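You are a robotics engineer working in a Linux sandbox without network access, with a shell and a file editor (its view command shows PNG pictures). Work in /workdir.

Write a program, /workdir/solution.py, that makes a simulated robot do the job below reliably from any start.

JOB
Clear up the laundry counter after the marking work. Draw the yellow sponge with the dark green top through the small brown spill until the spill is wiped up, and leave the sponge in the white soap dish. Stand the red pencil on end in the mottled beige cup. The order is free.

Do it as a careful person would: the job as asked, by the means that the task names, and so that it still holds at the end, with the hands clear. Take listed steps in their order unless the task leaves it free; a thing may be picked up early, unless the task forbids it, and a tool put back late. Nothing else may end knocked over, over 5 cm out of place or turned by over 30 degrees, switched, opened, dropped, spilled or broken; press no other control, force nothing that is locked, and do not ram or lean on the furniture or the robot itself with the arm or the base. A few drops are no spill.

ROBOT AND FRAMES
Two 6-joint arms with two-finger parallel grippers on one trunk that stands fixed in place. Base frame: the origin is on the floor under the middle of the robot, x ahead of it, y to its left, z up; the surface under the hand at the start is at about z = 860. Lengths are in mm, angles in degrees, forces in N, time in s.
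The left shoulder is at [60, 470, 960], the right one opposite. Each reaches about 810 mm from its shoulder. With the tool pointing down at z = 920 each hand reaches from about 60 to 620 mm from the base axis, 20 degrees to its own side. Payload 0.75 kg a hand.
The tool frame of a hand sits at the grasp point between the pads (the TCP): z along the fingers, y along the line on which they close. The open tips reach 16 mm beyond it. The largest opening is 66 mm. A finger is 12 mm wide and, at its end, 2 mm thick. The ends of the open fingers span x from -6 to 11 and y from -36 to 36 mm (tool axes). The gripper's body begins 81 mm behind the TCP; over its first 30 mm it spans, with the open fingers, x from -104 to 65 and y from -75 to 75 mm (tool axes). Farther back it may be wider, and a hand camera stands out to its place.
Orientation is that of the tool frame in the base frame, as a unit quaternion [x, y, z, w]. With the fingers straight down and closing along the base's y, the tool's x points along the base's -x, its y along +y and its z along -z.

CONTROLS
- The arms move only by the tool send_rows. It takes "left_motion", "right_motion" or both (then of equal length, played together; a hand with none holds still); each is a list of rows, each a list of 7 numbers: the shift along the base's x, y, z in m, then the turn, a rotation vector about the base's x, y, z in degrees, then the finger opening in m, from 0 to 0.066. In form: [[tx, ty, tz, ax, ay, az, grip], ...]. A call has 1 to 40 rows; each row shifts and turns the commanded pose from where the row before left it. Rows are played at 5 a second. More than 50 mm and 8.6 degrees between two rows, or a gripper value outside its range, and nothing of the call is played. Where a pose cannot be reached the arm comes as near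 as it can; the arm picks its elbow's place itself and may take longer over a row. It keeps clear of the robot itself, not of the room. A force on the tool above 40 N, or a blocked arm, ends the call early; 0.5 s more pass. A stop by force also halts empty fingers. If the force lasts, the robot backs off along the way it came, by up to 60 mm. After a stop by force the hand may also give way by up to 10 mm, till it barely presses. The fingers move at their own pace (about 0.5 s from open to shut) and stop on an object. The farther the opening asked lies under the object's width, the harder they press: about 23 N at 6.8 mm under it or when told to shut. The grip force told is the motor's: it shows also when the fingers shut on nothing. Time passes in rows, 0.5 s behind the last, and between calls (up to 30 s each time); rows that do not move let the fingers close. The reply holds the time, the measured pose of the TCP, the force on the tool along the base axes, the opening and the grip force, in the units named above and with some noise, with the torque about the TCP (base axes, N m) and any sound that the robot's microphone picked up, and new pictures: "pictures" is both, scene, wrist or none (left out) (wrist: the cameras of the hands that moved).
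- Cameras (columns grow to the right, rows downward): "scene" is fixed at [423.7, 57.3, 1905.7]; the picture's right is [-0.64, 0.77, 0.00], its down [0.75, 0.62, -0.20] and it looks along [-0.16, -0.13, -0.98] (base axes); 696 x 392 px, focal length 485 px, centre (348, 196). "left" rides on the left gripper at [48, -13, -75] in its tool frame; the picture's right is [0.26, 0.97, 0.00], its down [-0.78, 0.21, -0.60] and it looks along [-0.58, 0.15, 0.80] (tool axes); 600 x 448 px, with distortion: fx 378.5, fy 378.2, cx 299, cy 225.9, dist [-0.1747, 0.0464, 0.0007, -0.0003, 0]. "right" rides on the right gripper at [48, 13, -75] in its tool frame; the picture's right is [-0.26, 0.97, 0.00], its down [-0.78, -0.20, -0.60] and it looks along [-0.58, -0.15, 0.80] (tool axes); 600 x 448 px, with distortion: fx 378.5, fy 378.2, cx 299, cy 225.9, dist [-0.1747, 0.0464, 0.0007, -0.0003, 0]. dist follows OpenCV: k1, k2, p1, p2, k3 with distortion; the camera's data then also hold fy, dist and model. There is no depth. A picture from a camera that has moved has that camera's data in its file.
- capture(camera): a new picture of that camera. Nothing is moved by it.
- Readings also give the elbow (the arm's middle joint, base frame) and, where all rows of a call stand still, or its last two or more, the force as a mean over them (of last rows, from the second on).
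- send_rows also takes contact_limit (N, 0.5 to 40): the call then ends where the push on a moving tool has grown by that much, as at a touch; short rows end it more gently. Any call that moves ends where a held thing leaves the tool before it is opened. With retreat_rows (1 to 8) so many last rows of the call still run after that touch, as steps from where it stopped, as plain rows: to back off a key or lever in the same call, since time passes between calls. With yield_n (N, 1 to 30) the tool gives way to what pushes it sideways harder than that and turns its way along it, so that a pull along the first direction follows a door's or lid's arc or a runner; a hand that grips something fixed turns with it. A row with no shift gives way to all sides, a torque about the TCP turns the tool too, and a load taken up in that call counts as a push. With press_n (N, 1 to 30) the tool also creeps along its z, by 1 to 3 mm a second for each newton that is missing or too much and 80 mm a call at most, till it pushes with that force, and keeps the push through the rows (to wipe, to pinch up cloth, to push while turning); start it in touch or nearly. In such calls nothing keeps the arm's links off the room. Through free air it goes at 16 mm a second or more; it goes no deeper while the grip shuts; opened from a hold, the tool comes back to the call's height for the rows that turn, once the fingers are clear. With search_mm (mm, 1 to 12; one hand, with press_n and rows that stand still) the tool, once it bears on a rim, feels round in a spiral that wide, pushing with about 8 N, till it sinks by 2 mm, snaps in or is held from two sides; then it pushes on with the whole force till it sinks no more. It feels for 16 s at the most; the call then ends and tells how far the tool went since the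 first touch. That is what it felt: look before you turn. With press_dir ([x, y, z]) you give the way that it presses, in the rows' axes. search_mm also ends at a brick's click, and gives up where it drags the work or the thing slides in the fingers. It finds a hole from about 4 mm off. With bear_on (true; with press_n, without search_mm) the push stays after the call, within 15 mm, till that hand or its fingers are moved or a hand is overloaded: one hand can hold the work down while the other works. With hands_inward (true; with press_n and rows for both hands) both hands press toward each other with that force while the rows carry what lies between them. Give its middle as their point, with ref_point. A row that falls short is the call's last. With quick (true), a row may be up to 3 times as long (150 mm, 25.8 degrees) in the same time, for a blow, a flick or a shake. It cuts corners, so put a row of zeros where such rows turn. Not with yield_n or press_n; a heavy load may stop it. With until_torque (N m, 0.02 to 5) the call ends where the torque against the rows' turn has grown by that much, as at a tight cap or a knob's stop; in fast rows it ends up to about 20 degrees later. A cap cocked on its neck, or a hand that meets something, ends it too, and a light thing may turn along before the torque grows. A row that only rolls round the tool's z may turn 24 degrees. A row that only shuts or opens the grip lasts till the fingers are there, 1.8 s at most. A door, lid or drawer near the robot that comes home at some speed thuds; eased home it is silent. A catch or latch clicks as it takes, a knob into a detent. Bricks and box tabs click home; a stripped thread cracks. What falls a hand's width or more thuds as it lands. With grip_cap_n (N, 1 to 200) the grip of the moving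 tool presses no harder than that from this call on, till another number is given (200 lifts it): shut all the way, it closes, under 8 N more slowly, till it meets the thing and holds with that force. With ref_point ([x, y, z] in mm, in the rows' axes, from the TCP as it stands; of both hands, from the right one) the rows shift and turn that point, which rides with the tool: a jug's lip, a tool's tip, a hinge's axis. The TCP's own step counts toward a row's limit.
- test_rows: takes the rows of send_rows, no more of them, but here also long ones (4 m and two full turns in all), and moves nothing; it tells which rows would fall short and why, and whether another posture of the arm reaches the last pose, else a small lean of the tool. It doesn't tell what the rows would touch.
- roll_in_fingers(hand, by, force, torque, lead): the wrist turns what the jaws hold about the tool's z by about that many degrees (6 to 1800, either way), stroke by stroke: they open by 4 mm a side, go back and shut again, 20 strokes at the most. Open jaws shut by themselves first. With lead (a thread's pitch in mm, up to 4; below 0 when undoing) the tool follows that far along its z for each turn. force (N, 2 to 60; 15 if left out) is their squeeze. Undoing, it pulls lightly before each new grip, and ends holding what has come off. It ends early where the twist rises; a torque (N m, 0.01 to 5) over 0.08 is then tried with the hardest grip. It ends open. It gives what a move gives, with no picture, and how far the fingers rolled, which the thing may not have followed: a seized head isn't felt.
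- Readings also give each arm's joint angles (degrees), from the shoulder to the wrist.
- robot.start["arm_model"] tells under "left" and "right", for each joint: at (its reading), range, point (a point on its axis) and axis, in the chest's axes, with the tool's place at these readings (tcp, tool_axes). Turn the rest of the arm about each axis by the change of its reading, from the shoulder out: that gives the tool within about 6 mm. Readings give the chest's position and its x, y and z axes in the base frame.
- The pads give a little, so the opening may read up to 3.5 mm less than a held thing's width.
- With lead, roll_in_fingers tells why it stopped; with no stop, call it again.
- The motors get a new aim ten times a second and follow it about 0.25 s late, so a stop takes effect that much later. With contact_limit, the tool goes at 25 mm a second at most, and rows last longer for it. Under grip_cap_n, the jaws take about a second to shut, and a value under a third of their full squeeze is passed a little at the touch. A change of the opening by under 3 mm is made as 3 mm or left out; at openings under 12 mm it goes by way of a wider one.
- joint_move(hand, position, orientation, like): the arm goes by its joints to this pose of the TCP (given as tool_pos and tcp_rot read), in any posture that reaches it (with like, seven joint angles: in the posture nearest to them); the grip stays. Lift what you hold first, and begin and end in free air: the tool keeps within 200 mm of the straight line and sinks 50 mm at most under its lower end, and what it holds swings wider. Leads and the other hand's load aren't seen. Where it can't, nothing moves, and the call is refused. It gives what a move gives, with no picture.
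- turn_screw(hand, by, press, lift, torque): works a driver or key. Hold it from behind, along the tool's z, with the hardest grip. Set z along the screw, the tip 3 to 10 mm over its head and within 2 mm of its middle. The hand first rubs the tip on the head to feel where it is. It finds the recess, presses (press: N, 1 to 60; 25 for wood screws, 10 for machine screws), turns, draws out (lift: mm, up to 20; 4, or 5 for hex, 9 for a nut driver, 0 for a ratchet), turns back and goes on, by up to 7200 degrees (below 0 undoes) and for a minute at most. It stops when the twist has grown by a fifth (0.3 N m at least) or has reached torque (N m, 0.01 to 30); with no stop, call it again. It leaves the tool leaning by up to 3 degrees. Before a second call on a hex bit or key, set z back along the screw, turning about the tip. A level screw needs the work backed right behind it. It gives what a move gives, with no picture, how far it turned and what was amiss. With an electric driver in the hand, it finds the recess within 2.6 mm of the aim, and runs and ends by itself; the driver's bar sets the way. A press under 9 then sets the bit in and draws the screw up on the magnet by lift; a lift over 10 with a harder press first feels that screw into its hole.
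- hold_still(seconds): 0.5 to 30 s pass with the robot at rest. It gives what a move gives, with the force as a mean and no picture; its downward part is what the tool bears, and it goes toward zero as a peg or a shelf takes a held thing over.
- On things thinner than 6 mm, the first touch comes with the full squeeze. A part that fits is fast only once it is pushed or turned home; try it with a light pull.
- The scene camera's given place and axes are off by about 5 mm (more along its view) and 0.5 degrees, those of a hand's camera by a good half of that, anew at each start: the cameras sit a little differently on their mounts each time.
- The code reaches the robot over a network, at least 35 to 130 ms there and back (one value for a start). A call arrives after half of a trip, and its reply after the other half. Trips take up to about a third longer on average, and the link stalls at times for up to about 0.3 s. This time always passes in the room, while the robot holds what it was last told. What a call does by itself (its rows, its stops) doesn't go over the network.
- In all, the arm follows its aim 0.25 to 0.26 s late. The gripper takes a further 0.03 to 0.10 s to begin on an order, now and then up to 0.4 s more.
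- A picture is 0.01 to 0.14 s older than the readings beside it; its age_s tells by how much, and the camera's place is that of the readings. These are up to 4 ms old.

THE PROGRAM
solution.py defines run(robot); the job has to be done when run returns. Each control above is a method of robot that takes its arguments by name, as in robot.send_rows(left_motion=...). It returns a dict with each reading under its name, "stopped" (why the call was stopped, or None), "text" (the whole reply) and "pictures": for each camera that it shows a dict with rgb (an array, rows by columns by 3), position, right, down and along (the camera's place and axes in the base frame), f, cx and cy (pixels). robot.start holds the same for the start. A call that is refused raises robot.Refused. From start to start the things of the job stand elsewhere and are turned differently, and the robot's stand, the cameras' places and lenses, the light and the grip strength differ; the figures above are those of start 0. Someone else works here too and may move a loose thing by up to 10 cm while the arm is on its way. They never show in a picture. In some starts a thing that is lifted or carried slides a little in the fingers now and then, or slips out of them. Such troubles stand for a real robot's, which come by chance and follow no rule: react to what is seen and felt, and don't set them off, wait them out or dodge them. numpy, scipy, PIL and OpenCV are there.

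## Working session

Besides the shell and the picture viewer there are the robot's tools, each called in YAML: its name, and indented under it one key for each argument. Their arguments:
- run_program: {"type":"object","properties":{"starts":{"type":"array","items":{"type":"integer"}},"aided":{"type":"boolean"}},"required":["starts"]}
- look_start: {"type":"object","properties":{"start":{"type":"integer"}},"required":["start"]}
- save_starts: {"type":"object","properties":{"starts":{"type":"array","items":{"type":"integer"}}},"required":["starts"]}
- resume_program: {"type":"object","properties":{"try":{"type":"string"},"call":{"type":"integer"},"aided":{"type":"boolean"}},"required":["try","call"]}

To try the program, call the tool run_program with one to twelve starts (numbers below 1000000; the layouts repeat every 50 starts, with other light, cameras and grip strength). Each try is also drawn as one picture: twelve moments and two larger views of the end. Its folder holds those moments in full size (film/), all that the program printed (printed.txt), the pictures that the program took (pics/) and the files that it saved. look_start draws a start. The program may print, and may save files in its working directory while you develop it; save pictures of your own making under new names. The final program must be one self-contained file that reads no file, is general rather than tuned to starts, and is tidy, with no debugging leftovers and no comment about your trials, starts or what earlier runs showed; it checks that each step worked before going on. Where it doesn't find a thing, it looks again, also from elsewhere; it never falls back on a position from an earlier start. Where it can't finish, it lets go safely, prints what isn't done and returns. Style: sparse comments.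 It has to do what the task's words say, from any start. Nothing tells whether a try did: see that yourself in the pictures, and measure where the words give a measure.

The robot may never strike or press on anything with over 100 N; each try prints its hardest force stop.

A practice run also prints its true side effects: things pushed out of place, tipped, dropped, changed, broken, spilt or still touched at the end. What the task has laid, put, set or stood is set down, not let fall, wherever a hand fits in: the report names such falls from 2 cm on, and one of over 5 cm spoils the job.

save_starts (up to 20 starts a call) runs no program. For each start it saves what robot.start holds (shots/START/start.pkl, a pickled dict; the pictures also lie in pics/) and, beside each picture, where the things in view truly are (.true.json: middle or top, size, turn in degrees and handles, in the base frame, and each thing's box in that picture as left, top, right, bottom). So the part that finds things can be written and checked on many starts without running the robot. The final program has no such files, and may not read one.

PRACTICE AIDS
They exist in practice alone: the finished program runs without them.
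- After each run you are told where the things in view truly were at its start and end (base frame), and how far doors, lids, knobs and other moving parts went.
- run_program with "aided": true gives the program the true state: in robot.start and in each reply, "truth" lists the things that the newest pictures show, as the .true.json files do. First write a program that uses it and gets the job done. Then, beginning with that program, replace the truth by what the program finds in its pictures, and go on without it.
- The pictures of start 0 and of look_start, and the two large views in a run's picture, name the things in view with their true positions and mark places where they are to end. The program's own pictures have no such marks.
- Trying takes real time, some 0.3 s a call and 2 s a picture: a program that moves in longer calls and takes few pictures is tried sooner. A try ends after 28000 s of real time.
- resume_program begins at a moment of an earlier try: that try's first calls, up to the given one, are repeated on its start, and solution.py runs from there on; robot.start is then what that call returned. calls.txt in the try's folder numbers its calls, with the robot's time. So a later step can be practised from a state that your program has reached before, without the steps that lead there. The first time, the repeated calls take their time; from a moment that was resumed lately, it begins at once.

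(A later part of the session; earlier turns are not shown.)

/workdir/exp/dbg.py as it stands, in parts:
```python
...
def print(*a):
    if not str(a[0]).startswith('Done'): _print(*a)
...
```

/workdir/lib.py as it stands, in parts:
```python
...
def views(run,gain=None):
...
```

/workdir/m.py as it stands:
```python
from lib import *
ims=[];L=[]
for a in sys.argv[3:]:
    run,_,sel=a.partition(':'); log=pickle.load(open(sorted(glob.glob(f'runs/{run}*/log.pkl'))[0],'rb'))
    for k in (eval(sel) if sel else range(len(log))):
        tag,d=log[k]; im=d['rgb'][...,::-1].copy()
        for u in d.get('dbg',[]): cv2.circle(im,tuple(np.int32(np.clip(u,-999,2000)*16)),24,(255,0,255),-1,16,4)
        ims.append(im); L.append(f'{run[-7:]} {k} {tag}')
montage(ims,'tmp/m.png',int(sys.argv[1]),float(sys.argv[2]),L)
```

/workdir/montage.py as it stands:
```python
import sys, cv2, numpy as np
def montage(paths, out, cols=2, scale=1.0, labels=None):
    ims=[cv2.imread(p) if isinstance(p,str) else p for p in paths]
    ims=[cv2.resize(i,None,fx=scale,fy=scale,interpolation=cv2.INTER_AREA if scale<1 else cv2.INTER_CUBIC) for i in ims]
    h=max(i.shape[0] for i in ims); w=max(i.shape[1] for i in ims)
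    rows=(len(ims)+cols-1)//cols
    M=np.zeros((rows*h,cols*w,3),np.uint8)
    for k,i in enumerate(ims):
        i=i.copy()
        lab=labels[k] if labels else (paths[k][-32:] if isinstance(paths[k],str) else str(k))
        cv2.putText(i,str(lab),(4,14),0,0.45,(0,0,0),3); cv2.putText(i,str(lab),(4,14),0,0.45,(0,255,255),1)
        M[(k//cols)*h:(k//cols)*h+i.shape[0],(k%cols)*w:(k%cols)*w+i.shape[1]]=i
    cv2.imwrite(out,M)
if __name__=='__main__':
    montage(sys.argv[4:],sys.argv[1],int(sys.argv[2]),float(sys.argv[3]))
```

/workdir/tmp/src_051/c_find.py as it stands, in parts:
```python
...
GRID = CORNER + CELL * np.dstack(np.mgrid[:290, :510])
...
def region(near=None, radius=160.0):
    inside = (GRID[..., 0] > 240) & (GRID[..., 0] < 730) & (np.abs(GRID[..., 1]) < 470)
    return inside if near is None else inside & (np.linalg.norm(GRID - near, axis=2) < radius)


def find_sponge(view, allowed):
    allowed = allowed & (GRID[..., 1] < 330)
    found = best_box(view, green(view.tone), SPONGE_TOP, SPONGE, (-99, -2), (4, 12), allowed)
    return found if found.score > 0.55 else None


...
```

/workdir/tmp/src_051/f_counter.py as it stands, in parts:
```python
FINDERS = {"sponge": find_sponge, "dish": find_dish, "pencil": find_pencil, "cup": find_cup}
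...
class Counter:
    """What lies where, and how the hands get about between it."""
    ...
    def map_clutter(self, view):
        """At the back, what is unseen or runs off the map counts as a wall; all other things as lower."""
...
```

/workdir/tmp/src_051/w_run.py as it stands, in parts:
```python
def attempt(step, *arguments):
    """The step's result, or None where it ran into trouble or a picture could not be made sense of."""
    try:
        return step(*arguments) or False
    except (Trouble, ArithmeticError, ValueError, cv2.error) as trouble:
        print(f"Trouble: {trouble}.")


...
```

View /workdir/runs/056_start42/pics/118_scene.png

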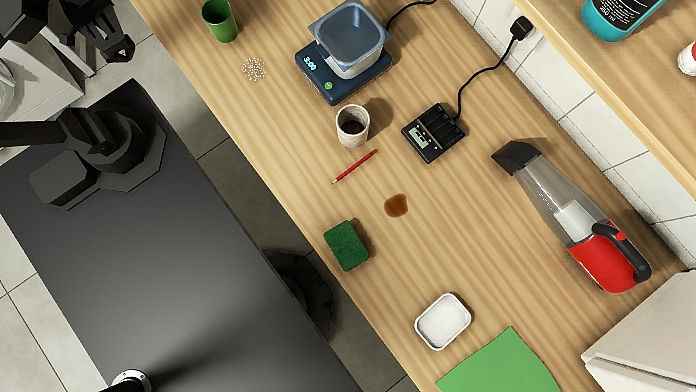

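```bash
cd /workdir && cat lib.py | head -60; cat exp/state.py | head -30 | cut -c1-300; cat exp/dbg.py
```

```text
import glob,pickle,json,sys
exec(''.join(open(f).read() for f in sorted(glob.glob('/workdir/src/[a-w]_*.py'))))
from montage import montage
np.set_printoptions(precision=1,suppress=True,linewidth=200)
def loadpic(path):
    d=json.load(open(path.replace('.png','.json'))); d['rgb']=cv2.imread(path)[...,::-1].copy(); return d
def views(run,gain=None):
    out=[];casts={}
    for tag,d in pickle.load(open(sorted(glob.glob(f'/workdir/runs/{run}*/log.pkl'))[0],'rb')):
        v=View.__new__(View); v.__dict__.update(d); v.tag=tag; out.append(v); c=d.get('side','scene')
        if callable(gain): v.rgb=np.uint8(np.clip(gain(np.float32(v.rgb)),0,255))
        elif gain is not None: v.rgb=np.uint8(np.clip(v.rgb*np.float32(gain),0,255))
        if c not in casts: casts[c]=v.colour_cast()
        v.tone=tones(v.rgb,casts[c])
    return out


ARM_MODEL={'left': {'at': [60.71, 24.68, 0.0, 40.06, 0.15, 115.89, 60.64], 'range': [[-175.0, 175.0], [-104.0, 70.0], [0.0, 0.0], [2.0, 178.0], [-175.0, 175.0], [-105.0, 126.0], [-175.0, 175.0]], 'point': [[60.0, 470.0, -48.1], [60.0, 470.0, 0.0], [60.0, 470.0, 0.0], [147.8, 313.6, 247.7], [236.3, 1
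EYES={'left': [[52.261434507088836, -13.631759370465344, -71.92119038340486], [[0.25559345553527857, -0.7747918872707513, -0.5782469341959044], [0.9667800618333082, 0.2030524841265342, 0.15526107281488377], [-0.002880543198894376, -0.598721320907708, 0.8009522347564856]]], 'right': [[47.497155678691
CASTS={'right': [0.038054004311561584, 0.05266478657722473, -0.06918001174926758], 'left': [0.08427348732948303, 0.07527899742126465, 0.16144466400146484]}
def resumed(robot):
    robot=Spy(robot); start=dict(robot.start); start['arm_model']=ARM_MODEL
    start['pictures']={c:robot.r.capture(camera=c)['pictures'][c] for c in('left','right','scene')}
    robot.start=start; C=Counter(robot)
    for h in(C.left,C.right):
        h.eye_pos,h.eye_rot=map(np.array,EYES[h.side]); h.cast=np.float32(CASTS[h.side]); h.grip=min(OPEN,h.width+0.2)
    return robot,C


import pickle, traceback
np.set_printoptions(precision=1,suppress=True,linewidth=200)
LOG=[]; OUT=[]
def note(*a): OUT.append(' '.join(map(str,a)))
def keep(tag,v,**extra):
    v.__dict__.update(extra); LOG.append((tag,v))
def truth(rd,name): return [t for t in rd.get('truth',[]) if t['name']==name]
class Spy:
    def __init__(s,r): s.r=r; s.start=r.start; s.Refused=r.Refused; s.calls=[]
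    def __getattr__(s,n):
        f=getattr(s.r,n)
        def g(**k):
            o=f(**k); s.calls.append((n,k,{a:b for a,b in o.items() if a!='pictures'}))
            odd=[(a,o[a]) for a in o if 'reach' in a or 'clear' in a or 'short' in a]
            if odd or o.get('stopped'): (note if 'left the tool' in str(o.get('stopped')) else print)('   !!',len(s.calls),str(odd)[:150],str(o.get('stopped'))[:110])
            return o
        return g
    def save(s):
        pickle.dump(({a:b for a,b in s.start.items() if a!='pictures'},s.calls),open('calls.pkl','wb'))
        pickle.dump([(t,{k:x for k,x in v.__dict__.items() if k!='tone'}) for t,v in LOG],open('log.pkl','wb'))
        open('notes.txt','w').write('\n'.join(OUT)+'\n')
_print=print
def print(*a):
    if not str(a[0]).startswith('Done'): _print(*a)
def caller(): return '/'.join(f.name for f in traceback.extract_stack()[-5:-2])
_look=Hand.look
def _l(self):
    v=_look(self); keep(caller(),v,truth=self.readings.get('truth'),tool=(self.pos,self.rot),eye=(self.eye_pos,self.eye_rot),side=self.side)
    note(len(LOG)-1,'call',len(self.robot.calls),LOG[-1][0],self.side,self.pos,np.round(yaw_pitch(self.rot)),self.width,self.read('gripper_force')); return v
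Hand.look=_l
_picture=Counter.picture
def _p(self):
    v=_picture(self); keep('scene',v); note(len(LOG)-1,'call',len(self.robot.calls),'scene'); return v
Counter.picture=_p
def _wrap(name):
    f=globals()[name]
    def g(*a,**k):
        r=f(*a,**k); a[0].args=(name,)+tuple((x.xy,x.yaw) if isinstance(x,Thing) else x for x in a[1:])
        if (name.startswith('close_') or name=='fit_held') and r: note('    ',name,'shift',(r.centre-a[1])@a[2],turn_of(a[2].T@r.rot),round(r.score,2))
        else: note('    ',name,r and {k:np.round(x,2) for k,x in r.__dict__.items() if k not in('rot','xy' if hasattr(r,'centre') else '')})
        return r
    globals()[name]=g
for _n in [n for n in list(globals()) if n.startswith(('fit_','close_')) and n not in('fit_outline','fit_close')]: _wrap(_n)
_pu=pushed_up
def pushed_up(*a):
    r=_pu(*a); note('     pushed_up',round(r[0],1),r[1])
    if r[0]>=3: print('  * rim',round(r[0],1),r[1][:2])
    return r
_play=Hand.play
def _pl(self,poses,**k):
    C=_C[0] if _C else None
    if C is not None:
        pts=[hull(*p,self.grip,self.load) for p in poses]
        w=min(C.walls[cells_of(p)].min() for p in pts); c=min(np.maximum(C.clutter[cells_of(p)],p[:,2]-CLUTTER_TOP).min() for p in pts)
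        if min(w,c)<8: note('   ROOM',caller(),self.side,'walls %.0f clutter %.0f'%(w,c))
    return _play(self,poses,**k)
Hand.play=_pl
_C=[]
_init=Counter.__init__
def _i(self,r): _init(self,r); _C.append(self)
Counter.__init__=_i
```

View /workdir/tmp/m.png

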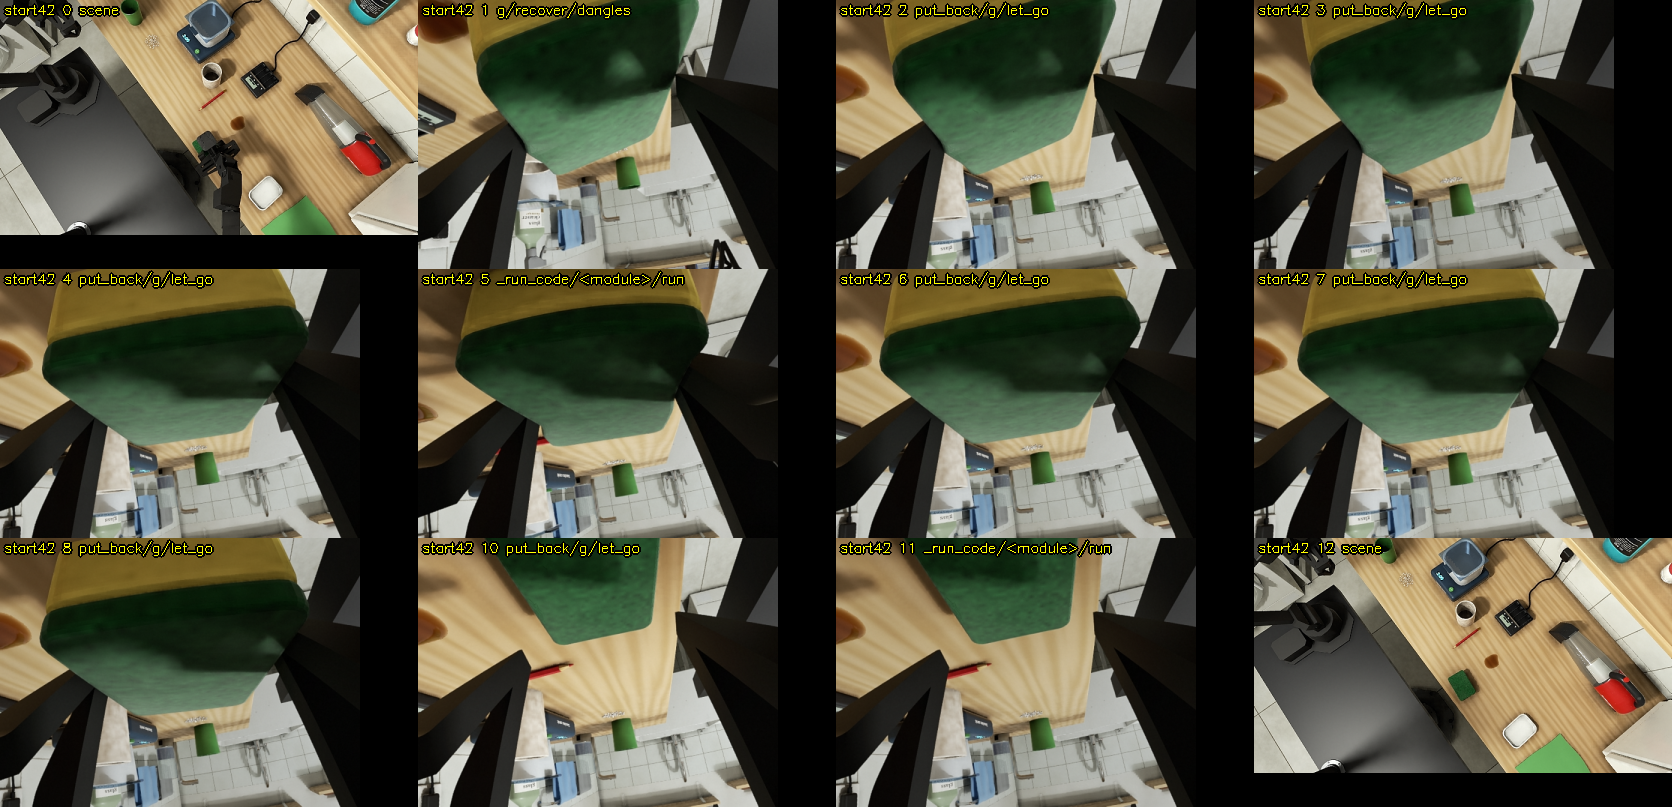

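```bash
cd /workdir && cat > tmp/c1.py <<'E'
from lib import *
V=views('056')
class R: pass
for k in (0,12):
    v=V[k]
    print(k, [ (lambda f:(f.xy,f.score) if f else None)(find_sponge(v,region()&(GRID[...,0]>x))) for x in (200,300,330,350,400)])
    C=Counter.__new__(Counter); C.things={n:f(v,region()) for n,f in FINDERS.items()}; C.things['sponge']=None; C.glimpsed=np.zeros((3,*GRID.shape[:2]),bool); C.map_clutter(v); print('front',C.front)
E
PYTHONPATH=. python3 tmp/c1.py
```

```text
Traceback (most recent call last):
  File "/workdir/tmp/c1.py", line 1, in <module>
    from lib import *
  File "/workdir/lib.py", line 2, in <module>
    exec(''.join(open(f).read() for f in sorted(glob.glob('/workdir/src/[a-w]_*.py'))))
    ~~~~^^^^^^^^^^^^^^^^^^^^^^^^^^^^^^^^^^^^^^^^^^^^^^^^^^^^^^^^^^^^^^^^^^^^^^^^^^^^^^^
  File "<string>", line 5, in <module>
ModuleNotFoundError: No module named 'cv2'
```

```bash
cd /workdir && which python python3; PYTHONPATH=.:$PYTHONPATH python3 tmp/c1.py
```

```text
/bin/python
/bin/python3
0 [None, None, None, None, None]
front 390.0
12 [(array([336., -38.]), 0.9800888299942017), (array([336., -38.]), 0.9800888299942017), (array([336., -38.]), 0.9800888299942017), None, None]
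front 276.0
```

```bash
cd /workdir; for d in runs/04[4-9]_* runs/05[0-5]_*; do t=$(grep -h "Trouble" $d/printed.txt | sed 's/Trouble: //' | tr '\n' '|' | cut -c1-260); [ -n "$t" ] && echo "$(basename $d): $t"; done; ls -d runs/04[4-9]_* runs/05[0-5]_* | wc -l; cat runs/055*/printed.txt
```

```text
044_start66: the sponge does not lie in the dish.|the sponge is not where it was.|the sponge is not where it was.|the sponge is not where it was.|the sponge is out of reach.|the sponge is out of reach.|
046_start54: the dish is not where it was.|
046_start69: the dish is not where it was.|
046_start72: the sponge clings to the fingers.|
047_start80: the sponge left the fingers.|the dish is not where it was.|
047_start82: a place is out of reach.|the sponge clings to the fingers.|the arm was stopped on its way.|the sponge is still in the hand.|the sponge is not where it was.|the dish is not where it was.|
048_start107: the dish is not where it was.|
048_start132: the spill is out of reach.|the dish is not where it was.|
048_start82: the dish is not where it was.|
049_start100: the sponge left the fingers.|the sponge is nowhere to be seen.|the sponge is nowhere to be seen.|the sponge is nowhere to be seen.|the sponge is nowhere to be seen.|the sponge is nowhere to be seen.|the sponge is nowhere to be seen.|the sponge is nowhere to be
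049_start106: the dish is not where it was.|
049_start108: the dish is not where it was.|
049_start109: the dish is not where it was.|
051_start100: the dish is not where it was.|the sponge left the fingers.|
052_start115: the dish is not where it was.|
052_start118: the dish is not where it was.|
052_start119: the dish is not where it was.|
052_start123: the sponge left the fingers.|
053_start42: the sponge left the fingers.|the sponge left the fingers.|the sponge is nowhere to be seen.|the cup is not where it was.|
053_start43: the dish is not where it was.|the dish is not where it was.|
053_start44: the dish is not where it was.|
053_start46: the sponge is not where it was.|the sponge is not where it was.|the sponge is not where it was.|the sponge is not where it was.|the sponge is not where it was.|the sponge is not where it was.|the dish is not where it was.|the dish is not where it was.|the dish
053_start47: the sponge left the fingers.|
053_start49: the dish is not where it was.|
054_start42: the sponge left the fingers.|
054_start46: the dish is not where it was.|
055_start42: the sponge clings to the fingers.|
76
[348.2 -44.8 923.7] 42.2 0.9
Trouble: the sponge clings to the fingers.
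held True [ 489.  -165.2  897. ] 52.3
None
calls 25
```

```bash
cd /workdir && cat src/e_fit.py src/h_pencil.py
```

```text
SPONGE_EDGES, DISH_EDGES = [(0, 7.0, 0)], [(0, 1.4, -0.75), (0.2, 15.3, 0.4)]


def box_rim(shape, spacing=3.0):
    """Points round a rounded rectangle, and their outward normals."""
    points, normals = [], []
    inner = np.array(shape[:2]) - shape[2]
    for k, corner in enumerate(([1, 1], [-1, 1], [-1, -1], [1, -1])):
        for angle in np.arange(90 * k + 15, 90 * k + 90, 30):
            normals.append(toward(angle)[:2])
            points.append(inner * corner + shape[2] * normals[-1])
        normal, along = toward(90 * k + 90)[:2], toward(90 * k + 180)[:2]
        for step in np.arange(spacing / 2, 2 * inner[k % 2], spacing):
            normals.append(normal)
            points.append(inner * corner + shape[2] * normal + step * along)
    return np.array(points), np.array(normals)


def outline_of(thing, shape, heights, out=0.0):
    points, normals = box_rim(shape, 10)
    rim = thing.xy + (points + out * normals) @ turn([0, 0, thing.yaw])[:2, :2].T
    return np.vstack([np.c_[rim, np.full(len(rim), z)] for z in heights])


class Sighting(Thing):
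    """A box's top as fitted in a hand's picture."""

    def __init__(self, centre, rot, score=1.0):
        super().__init__(centre, heading(rot[:, 0]), score)
        self.centre, self.rot = centre, rot
        self.tilt = turn_of(rot @ turn([0, 0, -self.yaw]))


class BoxFit:
    """Fits a box's top; the sides that face the camera by more than a slope show edges at (slope, depth, inset)."""

    def __init__(self, view, guess, shape, top, edges):
        self.view, self.middle, self.yaw = view, at(guess.xy, top), guess.yaw
        self.across = toward(heading(self.middle - view.pos) + 90)
        points, normals = box_rim(shape)
        facing = ((guess.local(view.pos) - points) * normals).sum(1) / abs(view.pos[2] - top)
        points, normals = (np.c_[flat, np.zeros(len(flat))] for flat in (points, normals))
        parts = [(facing <= 0, 0.0, 0.0)] + [(facing > slope, depth, inset) for slope, depth, inset in edges]
        rows = [(points[part] - inset * normals[part] - depth * UP, normals[part], np.cross(normals[part], UP))
                for part, depth, inset in parts]
        upright = (facing <= 0) & ((np.roll(facing, 1) > 0) | (np.roll(facing, -1) > 0))
        rows += [(points[upright] - depth * UP, normals[upright], 0 * normals[upright] + UP)
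                 for depth in np.arange(1.5, edges[0][1] - 1, 0.7)]
        self.points, self.normals, self.tangents = map(np.vstack, zip(*rows))
        self.far = np.arange(len(self.points)) < (facing <= 0).sum()

    def pose(self, x):
        tilt = x[3] * self.across + x[4] * np.cross(self.across, UP)
        return self.middle + x[:3], turn(tilt) @ turn([0, 0, self.yaw + x[5]])

    def outline(self, x):
        centre, rot = self.pose(x)
        points = np.array([self.points, self.points + self.normals / 2, self.points + self.tangents / 2])
        uv, out, along = self.view.project(centre + points @ rot.T)
        across = (along - uv)[:, ::-1] * [1, -1]
        return uv, uv + across * np.sign((across * (out - uv)).sum(1, keepdims=True) + 1e-9)

    def fit(self, start, tilts, score, reaches, used=True):
        stages = [(score, reach) for reach in reaches]
        return fit_outline(self.outline, start, [30, 30, 15, *tilts, 10], stages, self.view.free, used)

    def result(self, x, share, support):
        return Sighting(*self.pose(x), share) if share > 0.7 and support > 20 else None


def largest_patch(mask):
    labels = ndimage.label(mask)[0]
    return np.argwhere(labels == 1 + np.argmax(np.bincount(labels.ravel(), minlength=2)[1:]))[:, ::-1]


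def rough_place(view, score, guess, shape, top):
    return best_box(view, score, top, shape, (-99, -2), (4, 12), region(guess.xy, 60))


def fit_sponge(view, guess, top=SPONGE_TOP, tilt=4.0):
    def fit(score):
        box = BoxFit(view, rough_place(view, score, guess, SPONGE, top), SPONGE, top, SPONGE_EDGES)
        return box.result(*box.fit(np.zeros(6), [tilt, tilt], score, (40, 30, 20, 12, 6, 3, 3)))

    return fit(greenish(view.tone)) or fit(deep_green(view.tone))


def fit_dish(view, guess):
    """The near wall may look white or mirror the wood, so its rim and foot are sought together."""
    pale, blue, fits = grey(view.tone), view.tone[..., 2] - view.tone[..., 1], []
    for place in (rough_place(view, pale, guess, DISH, DISH_TOP), guess):
        box = BoxFit(view, place, DISH, DISH_TOP, DISH_EDGES)
        rough = box.fit(np.zeros(6), [1, 2], pale, (30, 20, 12, 6), box.far)[0]
        for tilt in np.arange(-7, 7.1, 1.4):
            x = box.fit(np.r_[rough[:3], tilt, rough[4:]], [0.05, 2], pale, (12, 5), box.far)[0]
            fits.append((box, *box.fit(x, [4, 4], blue, (6, 4, 3))))
    return BoxFit.result(*max(fits, key=lambda fit: fit[3] * fit[2]))


def seen_from(view, centre, rot):
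    """The view with its camera placed as it stands to a thing's own axes."""
    moved = copy.copy(view)
    moved.rot, moved.pos = rot.T @ view.rot, (view.pos - centre) @ rot
    return moved


def silhouette(view, body, shape, centre, rot):
    """The filled outline of the largest patch of body at a box's expected place."""
    near, filled = np.zeros_like(body), np.zeros_like(body)
    around = outline_of(Thing((0, 0)), np.add(shape, 25), [0.0])
    cv2.fillConvexPoly(near, cv2.convexHull(np.int32(view.project(centre + around @ rot.T))), 1.0)
    patch = largest_patch(ndimage.binary_opening(body * near * view.free > 0.5, iterations=3))
    return cv2.fillConvexPoly(filled, cv2.convexHull(np.int32(patch)), 1.0) if len(patch) else filled


def fit_close(view, shape, edges, body, score, centre, rot):
    """A box near a given pose that fills much of the picture."""
    filled = silhouette(view, body, shape, centre, rot)
    for stages in ([(filled, reach) for reach in (70, 50, 30, 15)], [(score, reach) for reach in (10, 6, 4, 3)]):
        box = BoxFit(seen_from(view, centre, rot), Thing((0, 0)), shape, 0.0, edges)
        x, share, support = fit_outline(box.outline, np.zeros(6), (10, 10, 6, 4, 4, 5), stages, view.free)
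        shift, spin = box.pose(x)
        centre, rot = centre + rot @ shift, rot @ spin
    return Sighting(centre, rot, share) if share > 0.5 and support > 10 else None


def close_sponge(view, centre, rot):
    def fit(score):
        return fit_close(view, SPONGE, SPONGE_EDGES, score, score, centre, rot)

    return fit(greenish(view.tone)) or fit(deep_green(view.tone))


def close_dish(view, centre, rot):
    return fit_close(view, DISH, DISH_EDGES, grey(view.tone), view.tone[..., 2] - view.tone[..., 1], centre, rot)


def fit_held(view, centre, rot):
    """The sponge in the fingers, which dent the middle of its sides."""
    score, local = greenish(view.tone), seen_from(view, centre, rot)
    if local.pos[2] < 22:
        return None
    filled = silhouette(view, score, SPONGE, centre, rot)
    box = BoxFit(local, Thing((0, 0)), SPONGE, 0.0, [(0, 6.0, 0)])
    stages = [(filled, reach) for reach in (70, 50, 30, 15)] + [(score, 14), (score, 8)]
    x, share, support = fit_outline(box.outline, np.zeros(6), (4, 0.6, 2, 2, 0.6, 1), stages, view.free,
                                    np.abs(box.points[:, 0]) > 27)
    shift, spin = box.pose(x)
    return Sighting(centre + rot @ shift, rot @ spin, share) if share > 0.6 and support > 10 else None


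def pushed_up(before, after, centre, rot):
    """How far the held sponge's edge rose in the fingers between two views, and on which side, in its own axes."""
    view, now = seen_from(before, centre, rot), greenish(after.tone)
    uv = np.argwhere(before.free[::7, ::7] > 0)[:, ::-1] * 7
    spots = view.hit(uv, 0.0)
    near = box_distance(spots[:, :2], SPONGE) < 18
    spots, was = spots[near], greenish(before.tone)[uv[near, 1], uv[near, 0]]

    def misfit(move):
        uv = view.project(spots @ turn([move[1], -move[0], 0]).T + move[2] * UP)[None]
        return np.average(np.abs(sample(now, uv) - was), weights=sample(after.free, uv) + 1e-6)

    *tilt, rise = min(itertools.product(range(-9, 10), range(-9, 10), range(7)), key=misfit)
    return rise + np.radians(np.abs(tilt)) @ SPONGE[:2], at(tilt, 0) / max(1, np.hypot(*tilt))


def stays_behind(view, centre, rot):
    """Whether the green keeps within the outline of a sponge that lies at a given pose."""
    bounds = centre + outline_of(Thing((0, 0)), np.add(SPONGE, 10), (-10.0, 8.0)) @ rot.T
    inside = cv2.fillConvexPoly(np.zeros_like(view.free), cv2.convexHull(np.int32(view.project(bounds))), 1.0)

    def beyond(score):
        uv = largest_patch(ndimage.binary_opening(score * view.free > 0.5, iterations=3))
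        return (1 - inside[uv[:, 1], uv[:, 0]]).sum() / inside.size

    return beyond(greenish(view.tone)) < 0.025 or beyond(deep_green(view.tone)) < 0.004


def rim_share(view, place):
    """How much of the dish's rim is seen round a place."""
    bands = [outline_of(place, DISH, [DISH_TOP], out) for out in range(-8, 7, 2)]
    return (sample(white(view.tone), view.project(np.array(bands))).max(0) > 0.4).mean()


def change_about(dish, before, now):
    """The area round the dish, in square mm, that has turned from white to wood or from wood to white."""
    def found(view, score):
        return sample(np.float32(score), view.project(np.dstack([GRID, np.full(GRID.shape[:2], DISH_TOP)]))) > 0.5

    distance, clear = box_distance(dish.local(GRID), DISH), cv2.erode(now.free, np.ones((15, 15)))
    gone = found(before, white(before.tone)) & found(now, wooden(now.tone)) & (distance < 20)
    pale = grey(now.tone) * ramp(now.tone[..., 2] + 1.2 * clear, -0.4, -0.1)
    come = found(before, cv2.erode(wooden(before.tone), np.ones((5, 5)))) & found(now, pale) & (distance < 120)
    return CELL ** 2 * ndimage.binary_opening(gone | come, np.ones((4, 4))).sum()


def paint_pixels(view, near):
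    """The pixels of the largest red patch among those for which near holds."""
    mask = red(view.tone) * view.free > 0.5
    uv = np.argwhere(mask)[:, ::-1]
    if len(uv):
        mask[uv[:, 1], uv[:, 0]] = near(uv)
    return largest_patch(ndimage.binary_closing(mask, iterations=2))


def long_axis(points, way):
    """Both ends of a strip of points; the second lies toward way."""
    middle, axis = points.mean(0), np.linalg.eigh(np.cov(points.T))[1][:, -1]
    axis *= 1 if axis @ way > 0 else -1
    return middle + np.percentile((points - middle) @ axis, [0.5, 99.5])[:, None] * axis


def fit_pencil(view, guess, yaw):
    """The pencil from close by, where only the end that points toward yaw need be seen."""
    def laid(uv):
        return view.hit(uv, TABLE + PENCIL_RADIUS)[:, :2]

    uv = paint_pixels(view, lambda uv: box_distance(guess.local(laid(uv)), (PAINT_HALF + 25, 22.0, 0.0)) < 0)
    if len(uv) < 600:
        return None
    start, end = long_axis(laid(uv), toward(yaw)[:2])
    return Thing(end - (PAINT_HALF + 2) * toward(heading(end - start))[:2], heading(end - start))


def cup_edges():
    """Edges of the cup seen from -x and above, about the middle of its rim, and the way to their darker side."""
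    round_, sides = np.c_[ring(1.0, 36), np.zeros(36)], np.array([[0, 1.0, 0], [0, -1.0, 0]])
    far, near = round_[round_[:, 0] > -0.1], round_[round_[:, 0] < -0.2]
    parts = [(CUP_RADIUS * far, far), (CUP_INSIDE * round_, -round_),
             ((CUP_RADIUS - 1.5) * near + (TABLE - CUP_TOP) * UP, near)]
    parts += [((CUP_RADIUS - 0.01 * depth) * sides - depth * UP, sides) for depth in range(6, 88, 5)]
    return [np.vstack(column) for column in zip(*parts)]


def fit_cup(view, guess):
    """The cup from the side: it is bluer than the wood and the shadows, and its rim is the brightest part."""
    points, darker = cup_edges()
    middle = at(guess.xy, CUP_TOP)

    def outline(x):
        rot = turn([x[3], x[4], 0]) @ turn([0, 0, heading(middle + x[:3] - view.pos)])
        return [view.project(middle + x[:3] + (points + out * darker) @ rot.T) for out in (0.0, 0.5)]

    blue = view.tone[..., 2] - view.tone[..., 1]
    slope = np.dstack(np.gradient(cv2.GaussianBlur(blue, (0, 0), 1.6))[::-1])
    slope = np.float32(slope * (view.free / (0.02 + np.linalg.norm(slope, axis=2)))[..., None])
    uv, outside = outline(np.zeros(5))
    normals = (outside - uv) / np.linalg.norm(outside - uv, axis=1, keepdims=True)
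    distance, starts = np.linalg.norm((middle - view.pos)[:2]), []
    frames = np.array([turn([0, 0, heading(middle - view.pos) + np.degrees(aside / distance)])
                       for aside in range(-120, 121, 2)])
    for farther in range(-112, 113, 16):
        places = np.array([(distance + farther, 0, CUP_TOP + higher - view.pos[2]) for higher in range(-36, 37, 2)])
        outlines = (view.project(view.pos + (places[:, None] + points) @ frame.T) for frame in frames)
        votes = np.array([-(sample(slope, edge) * normals).sum(2).mean(1) for edge in outlines])
        frame, place = np.unravel_index(np.argmax(votes), votes.shape)
        starts.append((votes.max(), view.pos + frames[frame] @ places[place] - middle))
    stages = [(blue, reach) for reach in (7, 5, 4, 3)]
    fits = [fit_outline(outline, np.r_[start, 0, 0], [30, 30, 30, 3, 3], stages, view.free)
            for vote, start in sorted(starts, key=first)[-6:] if vote > 0.25]
    x, share, _ = max(fits, key=lambda fit: fit[2], default=(np.zeros(5), 0, 0))
    return Sighting(middle + x[:3], turn([x[3], x[4], 0]), share) if share > 0.45 else None


def pencil_rays(view):
    """Rays to the upper and the lower end of the red that shows over the cup, in a view seen from the cup; or None."""
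    ahead = toward(heading(-view.pos))

    def beside_cup(uv):
        rays = view.rays(uv)
        return view.pos - rays * (view.pos @ ahead) / np.maximum(rays @ ahead, 0.1)[:, None]

    uv = paint_pixels(view, lambda uv: np.linalg.norm(beside_cup(uv) - 50 * UP, axis=1) < 150)
    if len(uv) < 40:
        return None
    rays = long_axis(beside_cup(uv), -UP) - view.pos
    return rays / np.linalg.norm(rays, axis=1, keepdims=True)


def hanging_pencil(views):
    """The pencil's lower end, and the way it points, from two views seen from the cup; or None."""
    rays = [pencil_rays(view) for view in views]
    if any(pair is None for pair in rays):
        return None
    across = [np.eye(3) - np.outer(low, low) for _, low in rays]
    end = np.linalg.solve(sum(across), sum(a @ view.pos for a, view in zip(across, views)))
    way = np.cross(*(np.cross(*pair) for pair in rays))
    way *= -np.sign(way[2]) / np.linalg.norm(way)
    if np.linalg.norm(across[0] @ (end - views[0].pos)) > 6:
        return None
    return end + (PENCIL_HALF - PAINT_HALF) * way, way


def pencil_in_cup(view, cup):
    """Whether the red goes out of sight behind the near half of the cup's rim."""
    view = seen_from(view, cup.centre, cup.rot)
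    rays = pencil_rays(view)
    if rays is None:
        return False
    spot = view.pos - rays[1] * view.pos[2] / rays[1][2]
    return np.linalg.norm(spot) < CUP_RADIUS + 12 and spot @ toward(heading(view.pos)) > -8


PINCH, GRIP_AT = 30.0, 40.0  # the opening round the pencil, and how far from its middle it is held
HANG = PENCIL_HALF + GRIP_AT
HOVER, BOTTOM = 32.0, CUP_FLOOR + 2 - CUP_TOP  # heights of its lower end over the cup's rim
PAD = np.array([3.0, 0.0, TIP - PENCIL_RADIUS])


class Standing:
    """The left hand takes the pencil near one end and swings it upright; the right one watches it go in."""
    task = "standing the pencil in the cup"

    def __init__(self, counter):
        self.counter, self.hand, self.watcher = counter, counter.left, counter.right
        self.held = self.taken_from = None
        self.stood = False

    def grasp_cost(self, pos, rot):
        """A fingertip that goes down beyond the counter's edge would catch on it."""
        hand, (yaw, pitch) = self.hand, yaw_pitch(rot)
        gap = self.counter.gap(hull(pos, rot, PINCH), ("pencil",))
        tips = pos + fingers(PINCH) @ rot.T
        beyond = self.counter.front + 14 - tips[tips[:, 2] < TABLE + 2, 0].min()
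        return (2 * max(0, 20 - gap) + 2 * max(0, beyond) + 60 * abs(rot[2, 1]) + 0.3 * abs(pitch + 5)
                + 0.04 * abs(wrap(yaw - hand.outward(pos))) + 0.04 * abs(wrap(yaw - yaw_pitch(hand.rot)[0])))

    def grasp(self, pencil, turns=(0, 180)):
        """The best pose with the fingertips on the counter and the pencil's long end under the camera."""
        hand, options = self.hand, []
        for yaw in np.add(pencil.yaw, turns):
            spot = at(pencil.xy, TABLE + PENCIL_RADIUS) + GRIP_AT * toward(yaw)
            for pitch in (0, -15):
                for roll in (0, 12, -12):
                    rot = turn(roll * toward(yaw)) @ attitude(yaw, pitch)
                    found = hand.lean_to_reach(spot + 10 * UP - rot @ PAD, rot, spot, 32)
                    if found:
                        rot = found[1][1]
                        pos = spot - rot @ PAD
                        pos[2] += TABLE - (pos + fingers(2 * PENCIL_RADIUS) @ rot.T)[:, 2].min()
                        options.append((self.grasp_cost(pos, rot), (pos, rot)))
        if not options:
            raise Trouble("the pencil is out of reach")
        return min(options, key=first)[1]

    def sight(self):
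        hand, guess = self.hand, self.counter.find("pencil")
        pos, rot = self.grasp(guess)
        points = outline_of(guess, (PENCIL_HALF, 15.0, 0.0), (TABLE,))
        view = self.counter.vantage(hand, points, at(guess.xy, TABLE + 110), attitude(yaw_pitch(rot)[0], 0), 30)
        pencil = find_pencil(view, region(guess.xy, 60))
        if not pencil:
            raise Trouble("the pencil is not where it was")
        self.counter.shift_all(pencil.xy - guess.xy)
        self.counter.things["pencil"] = pencil
        pos, rot = self.grasp(pencil)
        self.counter.travel(hand, *hand.above(pos, rot, 38), ("pencil",))
        pencil = fit_pencil(hand.look(), pencil, yaw_pitch(rot)[0])
        if not pencil:
            raise Trouble("the pencil is not where it was")
        self.counter.things["pencil"] = pencil
        return pencil

    def take(self):
        hand = self.hand
        self.taken_from = self.grasp(self.sight(), [0])
        hand.grip = PINCH
        hand.touch_down(*self.taken_from)
        hand.set_grip(0, 3)
        if not (hand.holds and 6 < hand.width < 12):
            raise Trouble("the fingers missed the pencil")
        self.hold(-toward(yaw_pitch(hand.rot)[0]))
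        self.counter.things["pencil"] = None
        hand.go(*hand.above(hand.pos, hand.rot, 25), step=10)

    def hold(self, way):
        """Note the way in which the long end points from the fingers."""
        self.held = way @ self.hand.rot
        self.hand.load = [PAD + np.linspace(HANG - 2 * PENCIL_HALF, HANG, 14)[:, None] * self.held]

    def let_go(self):
        self.held, self.hand.load = None, []
        self.hand.set_grip(PINCH, 4)

    def put_back(self):
        hand, (pos, rot) = self.hand, self.taken_from
        way = rot @ self.held
        rot = turn(np.degrees(np.arcsin(-way[2])) * toward(heading(way) - 90)) @ rot
        self.counter.travel(hand, *hand.above(pos, rot, 30))
        hand.go(pos - 3 * UP, rot, step=6)
        self.let_go()

    def upright(self, rim, yaw, slant, heights):
        """Poses with the pencil's end at heights over the rim, on a slanting line through the middle of the cup."""
        rot = attitude(yaw, 90 - slant - np.degrees(np.arctan2(self.held[2], self.held[0])))
        way = rot @ self.held
        return [(rim - 40 * UP + way * ((z + 40) / way[2] - HANG) - rot @ PAD, rot) for z in heights]

    def approach(self, rim):
        """The heading and slant with which the pencil goes into the cup."""
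        hand, options = self.hand, []
        for swing, slant in itertools.product(range(-80, 81, 10), (0, 6, 12, 18)):
            yaw = hand.outward(rim) + swing
            poses = self.upright(rim, yaw, slant, (HOVER + 15, 0, BOTTOM))
            postures = [hand.posture(*pose) for pose in poses]
            if min(map(hand.kin.margin, postures)) > 8 and all(hand.reaches(*pose) for pose in poses):
                points = hull(*poses[-1], PINCH)
                gap = min(self.counter.gap(points, ("cup",)), points[:, 2].min() - TABLE)
                bend, twist = min(joints[4] for joints in postures), max(abs(joints[3]) for joints in postures)
                cost = (0.5 * slant + max(0, yaw_pitch(poses[0][1])[1] - 86) + 2 * max(0, 35 - gap) + max(0, 35 - bend)
                        + 0.1 * (abs(swing) + twist) + 0.3 * max(0, 90 - wrap(self.watcher.outward(rim) - yaw)))
                options.append((cost, yaw, slant))
        if not options:
            raise Trouble("the cup is out of reach")
        return min(options)[1:]

    def posts(self, cup):
        """Two poses from which the watching hand sees the cup and the pencil over it."""
        watcher, busy = self.watcher, hull(self.hand.pos, self.hand.rot, PINCH)
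        busy, aim, options = np.vstack([busy, busy - 100 * UP]), at(cup.xy, CUP_TOP + 25), []
        for swing in range(-40, 41, 10):
            yaw = watcher.outward(cup.xy) + swing
            for distance, pitch in itertools.product(range(300, 560, 20), (22, 30, 38)):
                rot = attitude(yaw, pitch)
                pos = aim - distance * rot @ watcher.eye_rot[:, 2] - rot @ watcher.eye_pos
                if watcher.reaches(pos, rot):
                    points = hull(pos, rot, OPEN)
                    apart = np.linalg.norm(points[::3, None] - busy[::3], axis=2).min()
                    if apart > 70 and self.counter.gap(points) > 30:
                        hidden = max(0, 65 - abs(wrap(yaw - yaw_pitch(self.hand.rot)[0])))
                        options.append((distance + 2 * pitch + 10 * hidden + 0.3 * abs(swing), swing, (pos, rot)))
                        break
        pairs = [(a[0] + b[0], [a[2], b[2]]) for a in options for b in options if b[1] - a[1] >= 30]
        if not pairs:
            raise Trouble("there is no place to look from")
        return min(pairs, key=first)[1]

    def watch(self, post):
        """The watching hand's view from a post, and the cup in it."""
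        self.counter.travel(self.watcher, *post)
        view, guess = self.watcher.look(), self.counter.things["cup"]
        cup = fit_cup(view, guess)
        if not cup or np.linalg.norm(cup.xy - guess.xy) > 45:
            raise Trouble("the cup is not where it was")
        return view, cup

    def line_up(self):
        """Bring the pencil over the cup; the way in, and the cup as the watching hand sees it."""
        hand, counter, cup = self.hand, self.counter, self.counter.find("cup")
        rim = at(cup.xy, CUP_TOP)
        yaw, slant = self.approach(rim)
        counter.travel(hand, *self.upright(rim, yaw, slant, [HOVER])[0])
        posts = self.posts(cup)
        for _ in range(4):
            sights = [self.watch(post) for post in posts]
            seen = hanging_pencil([seen_from(view, cup.centre, cup.rot) for view, cup in sights])
            if not hand.holds:
                raise Trouble("the pencil left the fingers")
            if seen:
                end, way = seen
                rim = hand.pos + hand.rot @ PAD + HANG * way - end
                if np.linalg.norm(rim - at(cup.xy, CUP_TOP)) > 80:
                    break
                self.hold(way)
                over, *way_in = self.upright(rim, yaw, slant, (HOVER, 12, BOTTOM))
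                aside, askew = np.linalg.norm((over[0] - hand.pos)[:2]), np.linalg.norm(turn_of(over[1] @ hand.rot.T))
                hand.play(hand.line([(hand.pos + max(0, 15 - end[2]) * UP, hand.rot), over], 12))
                if aside < 24 and askew < 9:
                    return way_in, sights[-1][1]
        raise Trouble("the pencil could not be lined up with the cup")

    def run(self):
        hand = self.hand
        if not hand.load:
            self.take()
        (mouth, bottom), cup = self.line_up()
        hand.settle(*mouth, tolerance=2.5, tries=3)
        if hand.go(*bottom, step=7) or not pencil_in_cup(self.watcher.look(), cup):
            hand.go(*hand.above(*mouth, 25), step=12)
            raise Trouble("the pencil did not go into the cup")
        hand.settle(*bottom, tolerance=2.5, tries=2)
        self.let_go()
        hand.go(*hand.above(hand.pos - 55 * toward(yaw_pitch(hand.rot)[0]), hand.rot, 25), step=10)
        self.stood = pencil_in_cup(self.watcher.look(), cup)

    def done(self):
        pencil, cup = self.counter.things["pencil"], self.counter.find("cup")
        lying = pencil and pencil.score > 0.7 and (not self.taken_from or np.linalg.norm(pencil.xy - cup.xy) > 80)
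        if self.hand.load or lying:
            self.stood = False
        elif not self.stood:
            self.stood = pencil_in_cup(*self.watch(self.posts(cup)[1]))
            self.counter.park(self.watcher)
        return self.stood

    def recover(self):
        if not (self.hand.load and self.hand.holds):
            self.let_go()
            self.counter.withdraw(self.hand)

    def give_up(self):
        if self.hand.load and self.hand.holds:
            self.put_back()
        self.recover()
```

```bash
cd /workdir && ls runs/054_start42 && head -40 runs/054_start42/notes.txt | cut -c1-220; for r in 047_start80 049_start100 051_start100 052_start123; do echo == $r; grep -n -B7 "left the fingers" runs/$r/notes.txt | cut -c1-200; done
```

```text
calls.pkl
calls.txt
film
film.png
log.pkl
notes.txt
pics
printed.txt
solution.py
0 call 1 attempt/g/get_ready left [ 279.    78.6 1136.3] [-0. -0.] 66.0 0.0
1 call 3 attempt/g/get_ready left [ 293.7  277.2 1141.6] [0. 1.] 66.0 0.0
2 call 5 attempt/g/get_ready left [ 226.4  470.6 1133.5] [0. 0.] 66.0 0.0
3 call 6 attempt/g/get_ready right [ 255.8 -135.7 1137.5] [ 0. -0.] 66.0 0.1
4 call 8 attempt/g/get_ready right [ 283.3 -303.  1138.5] [-0.  0.] 66.0 0.0
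5 call 10 attempt/g/get_ready right [ 226.3 -474.4 1132.2] [-0.  0.] 66.0 0.1
6 call 11 scene
7 call 12 scene
>> Wiping done call 12
   done -> False
>> Wiping run call 12
>> Sponge take call 12
8 call 14 sight/glance/vantage right [ 349.7 -118.3  968.9] [84. 12.] 66.0 0.1
     fit_sponge {'yaw': np.float64(82.7), 'score': np.float64(1.0), 'centre': array([353.4, -35.8, 905.3]), 'tilt': array([6.3, 3.7, 0.2])}
9 call 16 g/take/sight right [345.7 -43.5 932.1] [82. 32.] 66.0 0.2
     close_sponge shift [ -6.5 -10.8   8.3] [-1.3  0.7 -2.6] 1.0
10 call 18 g/take/sight right [356.9 -51.4 927.7] [80. 32.] 66.0 0.1
     close_sponge shift [-1.  -0.3 -0.1] [ 0.6 -0.9  0.3] 0.99
11 call 27 take/measure/look right [353.6 -51.8 918.8] [81. 31.] 44.6 4.9
     fit_held shift [ 6.1 -0.  -6.2] [-0.9 -1.4  1.1] 0.81
12 call 33 run/measure/look right [530.3 -80.8 925.3] [45. 30.] 44.4 4.7
     fit_held shift [ 5.9  0.2 -5.9] [-1.3 -2.   2. ] 0.81
13 call 37 run/measure/look right [537.7 -70.4 921.8] [44. 29.] 44.4 4.6
     fit_held shift [ 6.   0.1 -5.9] [-1.4 -1.9  1.9] 0.81
>> Sponge put_back call 37
>> Sponge let_go call 40
14 call 43 put_back/g/let_go right [354.3 -55.7 941.8] [78. 29.] 65.5 0.1
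15 call 45 scene
>> Wiping done call 45
   done -> True
16 call 46 scene
>> Stowing done call 46
   done -> False
>> Stowing run call 46
17 call 48 sight/glance/vantage right [ 322.7 -299.5  971.9] [ 6. 11.] 65.5 0.2
     fit_dish {'yaw': np.float64(0.22), 'score': np.float64(0.9), 'centre': array([ 402.1, -278.9,  866.7]), 'tilt': array([ 1.4,  0.3, -0. ])}
18 call 50 g/run/sight right [ 400.9 -281.7  923.1] [ 0. 32.] 65.5 0.0
     close_dish shift [-2.7 -6.4 -4.1] [-0.9 -1.7 -1.1] 1.0
19 call 52 g/run/sight right [ 396.5 -286.9  923.4] [-1. 32.] 65.5 0.0
     close_dish shift [-1.1 -1.  -0.8] [0.1 0.2 0. ] 1.0
== 047_start80
14-     fit_sponge {'yaw': np.float64(65.18), 'score': np.float64(1.0), 'centre': array([355.8, -88.4, 895.1]), 'tilt': array([3. , 4.9, 0. ])}
15-9 call 16 g/take/sight right [350.4 -89.5 931.3] [65. 40.] 66.0 0.1
16-     close_sponge shift [  0.9 -11.1   4.6] [-0.9 -1.1 -1.5] 0.99
17-10 call 18 g/take/sight right [359.4 -95.6 930.1] [64. 40.] 66.0 0.0
18-     close_sponge shift [-0.3 -0.7 -0.3] [ 0.2 -0.2 -0.1] 0.99
19-   !! 25 [] stopped in row 1 (right hand): the held thing left the tool; the commanded pose is now the measured one
20-11 call 27 take/measure/look right [360.8 -97.5 921. ] [64. 40.] 42.2 0.0
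21:TROUBLE the sponge left the fingers
== 049_start100
11->> Wiping run call 12
12->> Sponge take call 12
13-8 call 14 sight/glance/vantage right [ 256.5 -283.1  973.8] [18. 12.] 66.1 0.1
14-     fit_sponge {'yaw': np.float64(22.99), 'score': np.float64(1.0), 'centre': array([ 330.8, -260.6,  881.3]), 'tilt': array([-3.2,  1.3,  0.1])}
15-9 call 16 g/take/sight right [ 337.9 -265.3  928. ] [23. 23.] 66.1 0.0
16-     close_sponge shift [-1.8 -0.5 -1.1] [-0.2  0.  -0.3] 1.0
17-10 call 24 take/measure/look right [ 334.  -269.9  919.5] [23. 24.] 44.1 0.0
18:TROUBLE the sponge left the fingers
== 051_start100
51-     close_dish shift [ 3.2 -3.8 -0.1] [-1.  -0.9  0.9] 1.0
52->> Sponge take call 64
53-23 call 66 sight/glance/vantage right [ 269.  -306.2  994.2] [13. 13.] 66.1 0.0
54-     fit_sponge {'yaw': np.float64(14.06), 'score': np.float64(1.0), 'centre': array([ 344.4, -292. ,  887.9]), 'tilt': array([-1.9,  1.9,  0. ])}
55-24 call 68 g/take/sight right [ 345.7 -301.7  931.1] [14. 40.] 66.1 0.1
56-     close_sponge shift [ 3.1 -2.2  0.2] [-1.  -2.3 -0.8] 1.0
57-25 call 78 take/measure/look right [ 350.  -300.8  927.4] [13. 41.] 51.9 0.1
58:TROUBLE the sponge left the fingers
== 052_start123
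37->> Sponge take call 49
38-18 call 51 sight/glance/vantage right [ 362.6 -202.3  981.8] [30. 12.] 65.5 0.0
39-     fit_sponge {'yaw': np.float64(26.3), 'score': np.float64(1.0), 'centre': array([ 413.3, -166.4,  893.6]), 'tilt': array([ 0.6, -0.1,  0. ])}
40-19 call 53 g/take/sight right [ 418.4 -177.4  930.6] [26. 24.] 65.5 0.1
41-     close_sponge shift [-1.3  2.1  0.3] [ 0.7 -0.3  0.3] 1.0
42-   !! 61 [] stopped in row 2 (right hand): the held thing left the tool; the commanded pose is now the measured one
43-20 call 62 take/measure/look right [ 418.3 -179.6  926.3] [26. 24.] 51.8 0.1
44:TROUBLE the sponge left the fingers
```

```bash
cd /workdir && grep -n -B8 -A3 "left the fingers" runs/054_start42/notes.txt | cut -c1-200; python3 m.py 4 0.6 "047_start80:[10,11]" "049_start100:[9,10]" "051_start100:[24,25]" "052_start123:[19,20]"
```

```text
41->> Sponge take call 52
42-20 call 54 sight/glance/vantage right [ 334.5 -120.   972.3] [84. 12.] 65.5 0.0
43-     fit_sponge {'yaw': np.float64(81.23), 'score': np.float64(1.0), 'centre': array([345.8, -46.2, 900.1]), 'tilt': array([-0.6,  1.6, -0. ])}
44-21 call 56 g/take/sight right [334.2 -43.9 930.1] [81. 32.] 65.5 0.1
45-     close_sponge shift [-6.8 -6.5  5. ] [-0.7  1.  -2.3] 1.0
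46-22 call 58 g/take/sight right [341.  -53.6 929.7] [79. 32.] 65.5 0.0
47-     close_sponge shift [-0.5 -0.5 -0.3] [ 0.3 -0.6  0.3] 0.95
48-23 call 66 take/measure/look right [341.1 -52.  923.4] [79. 32.] 52.6 0.1
49:TROUBLE the sponge left the fingers
50->> Sponge recover call 66
51-24 call 71 scene
52->> Stowing done call 71
```

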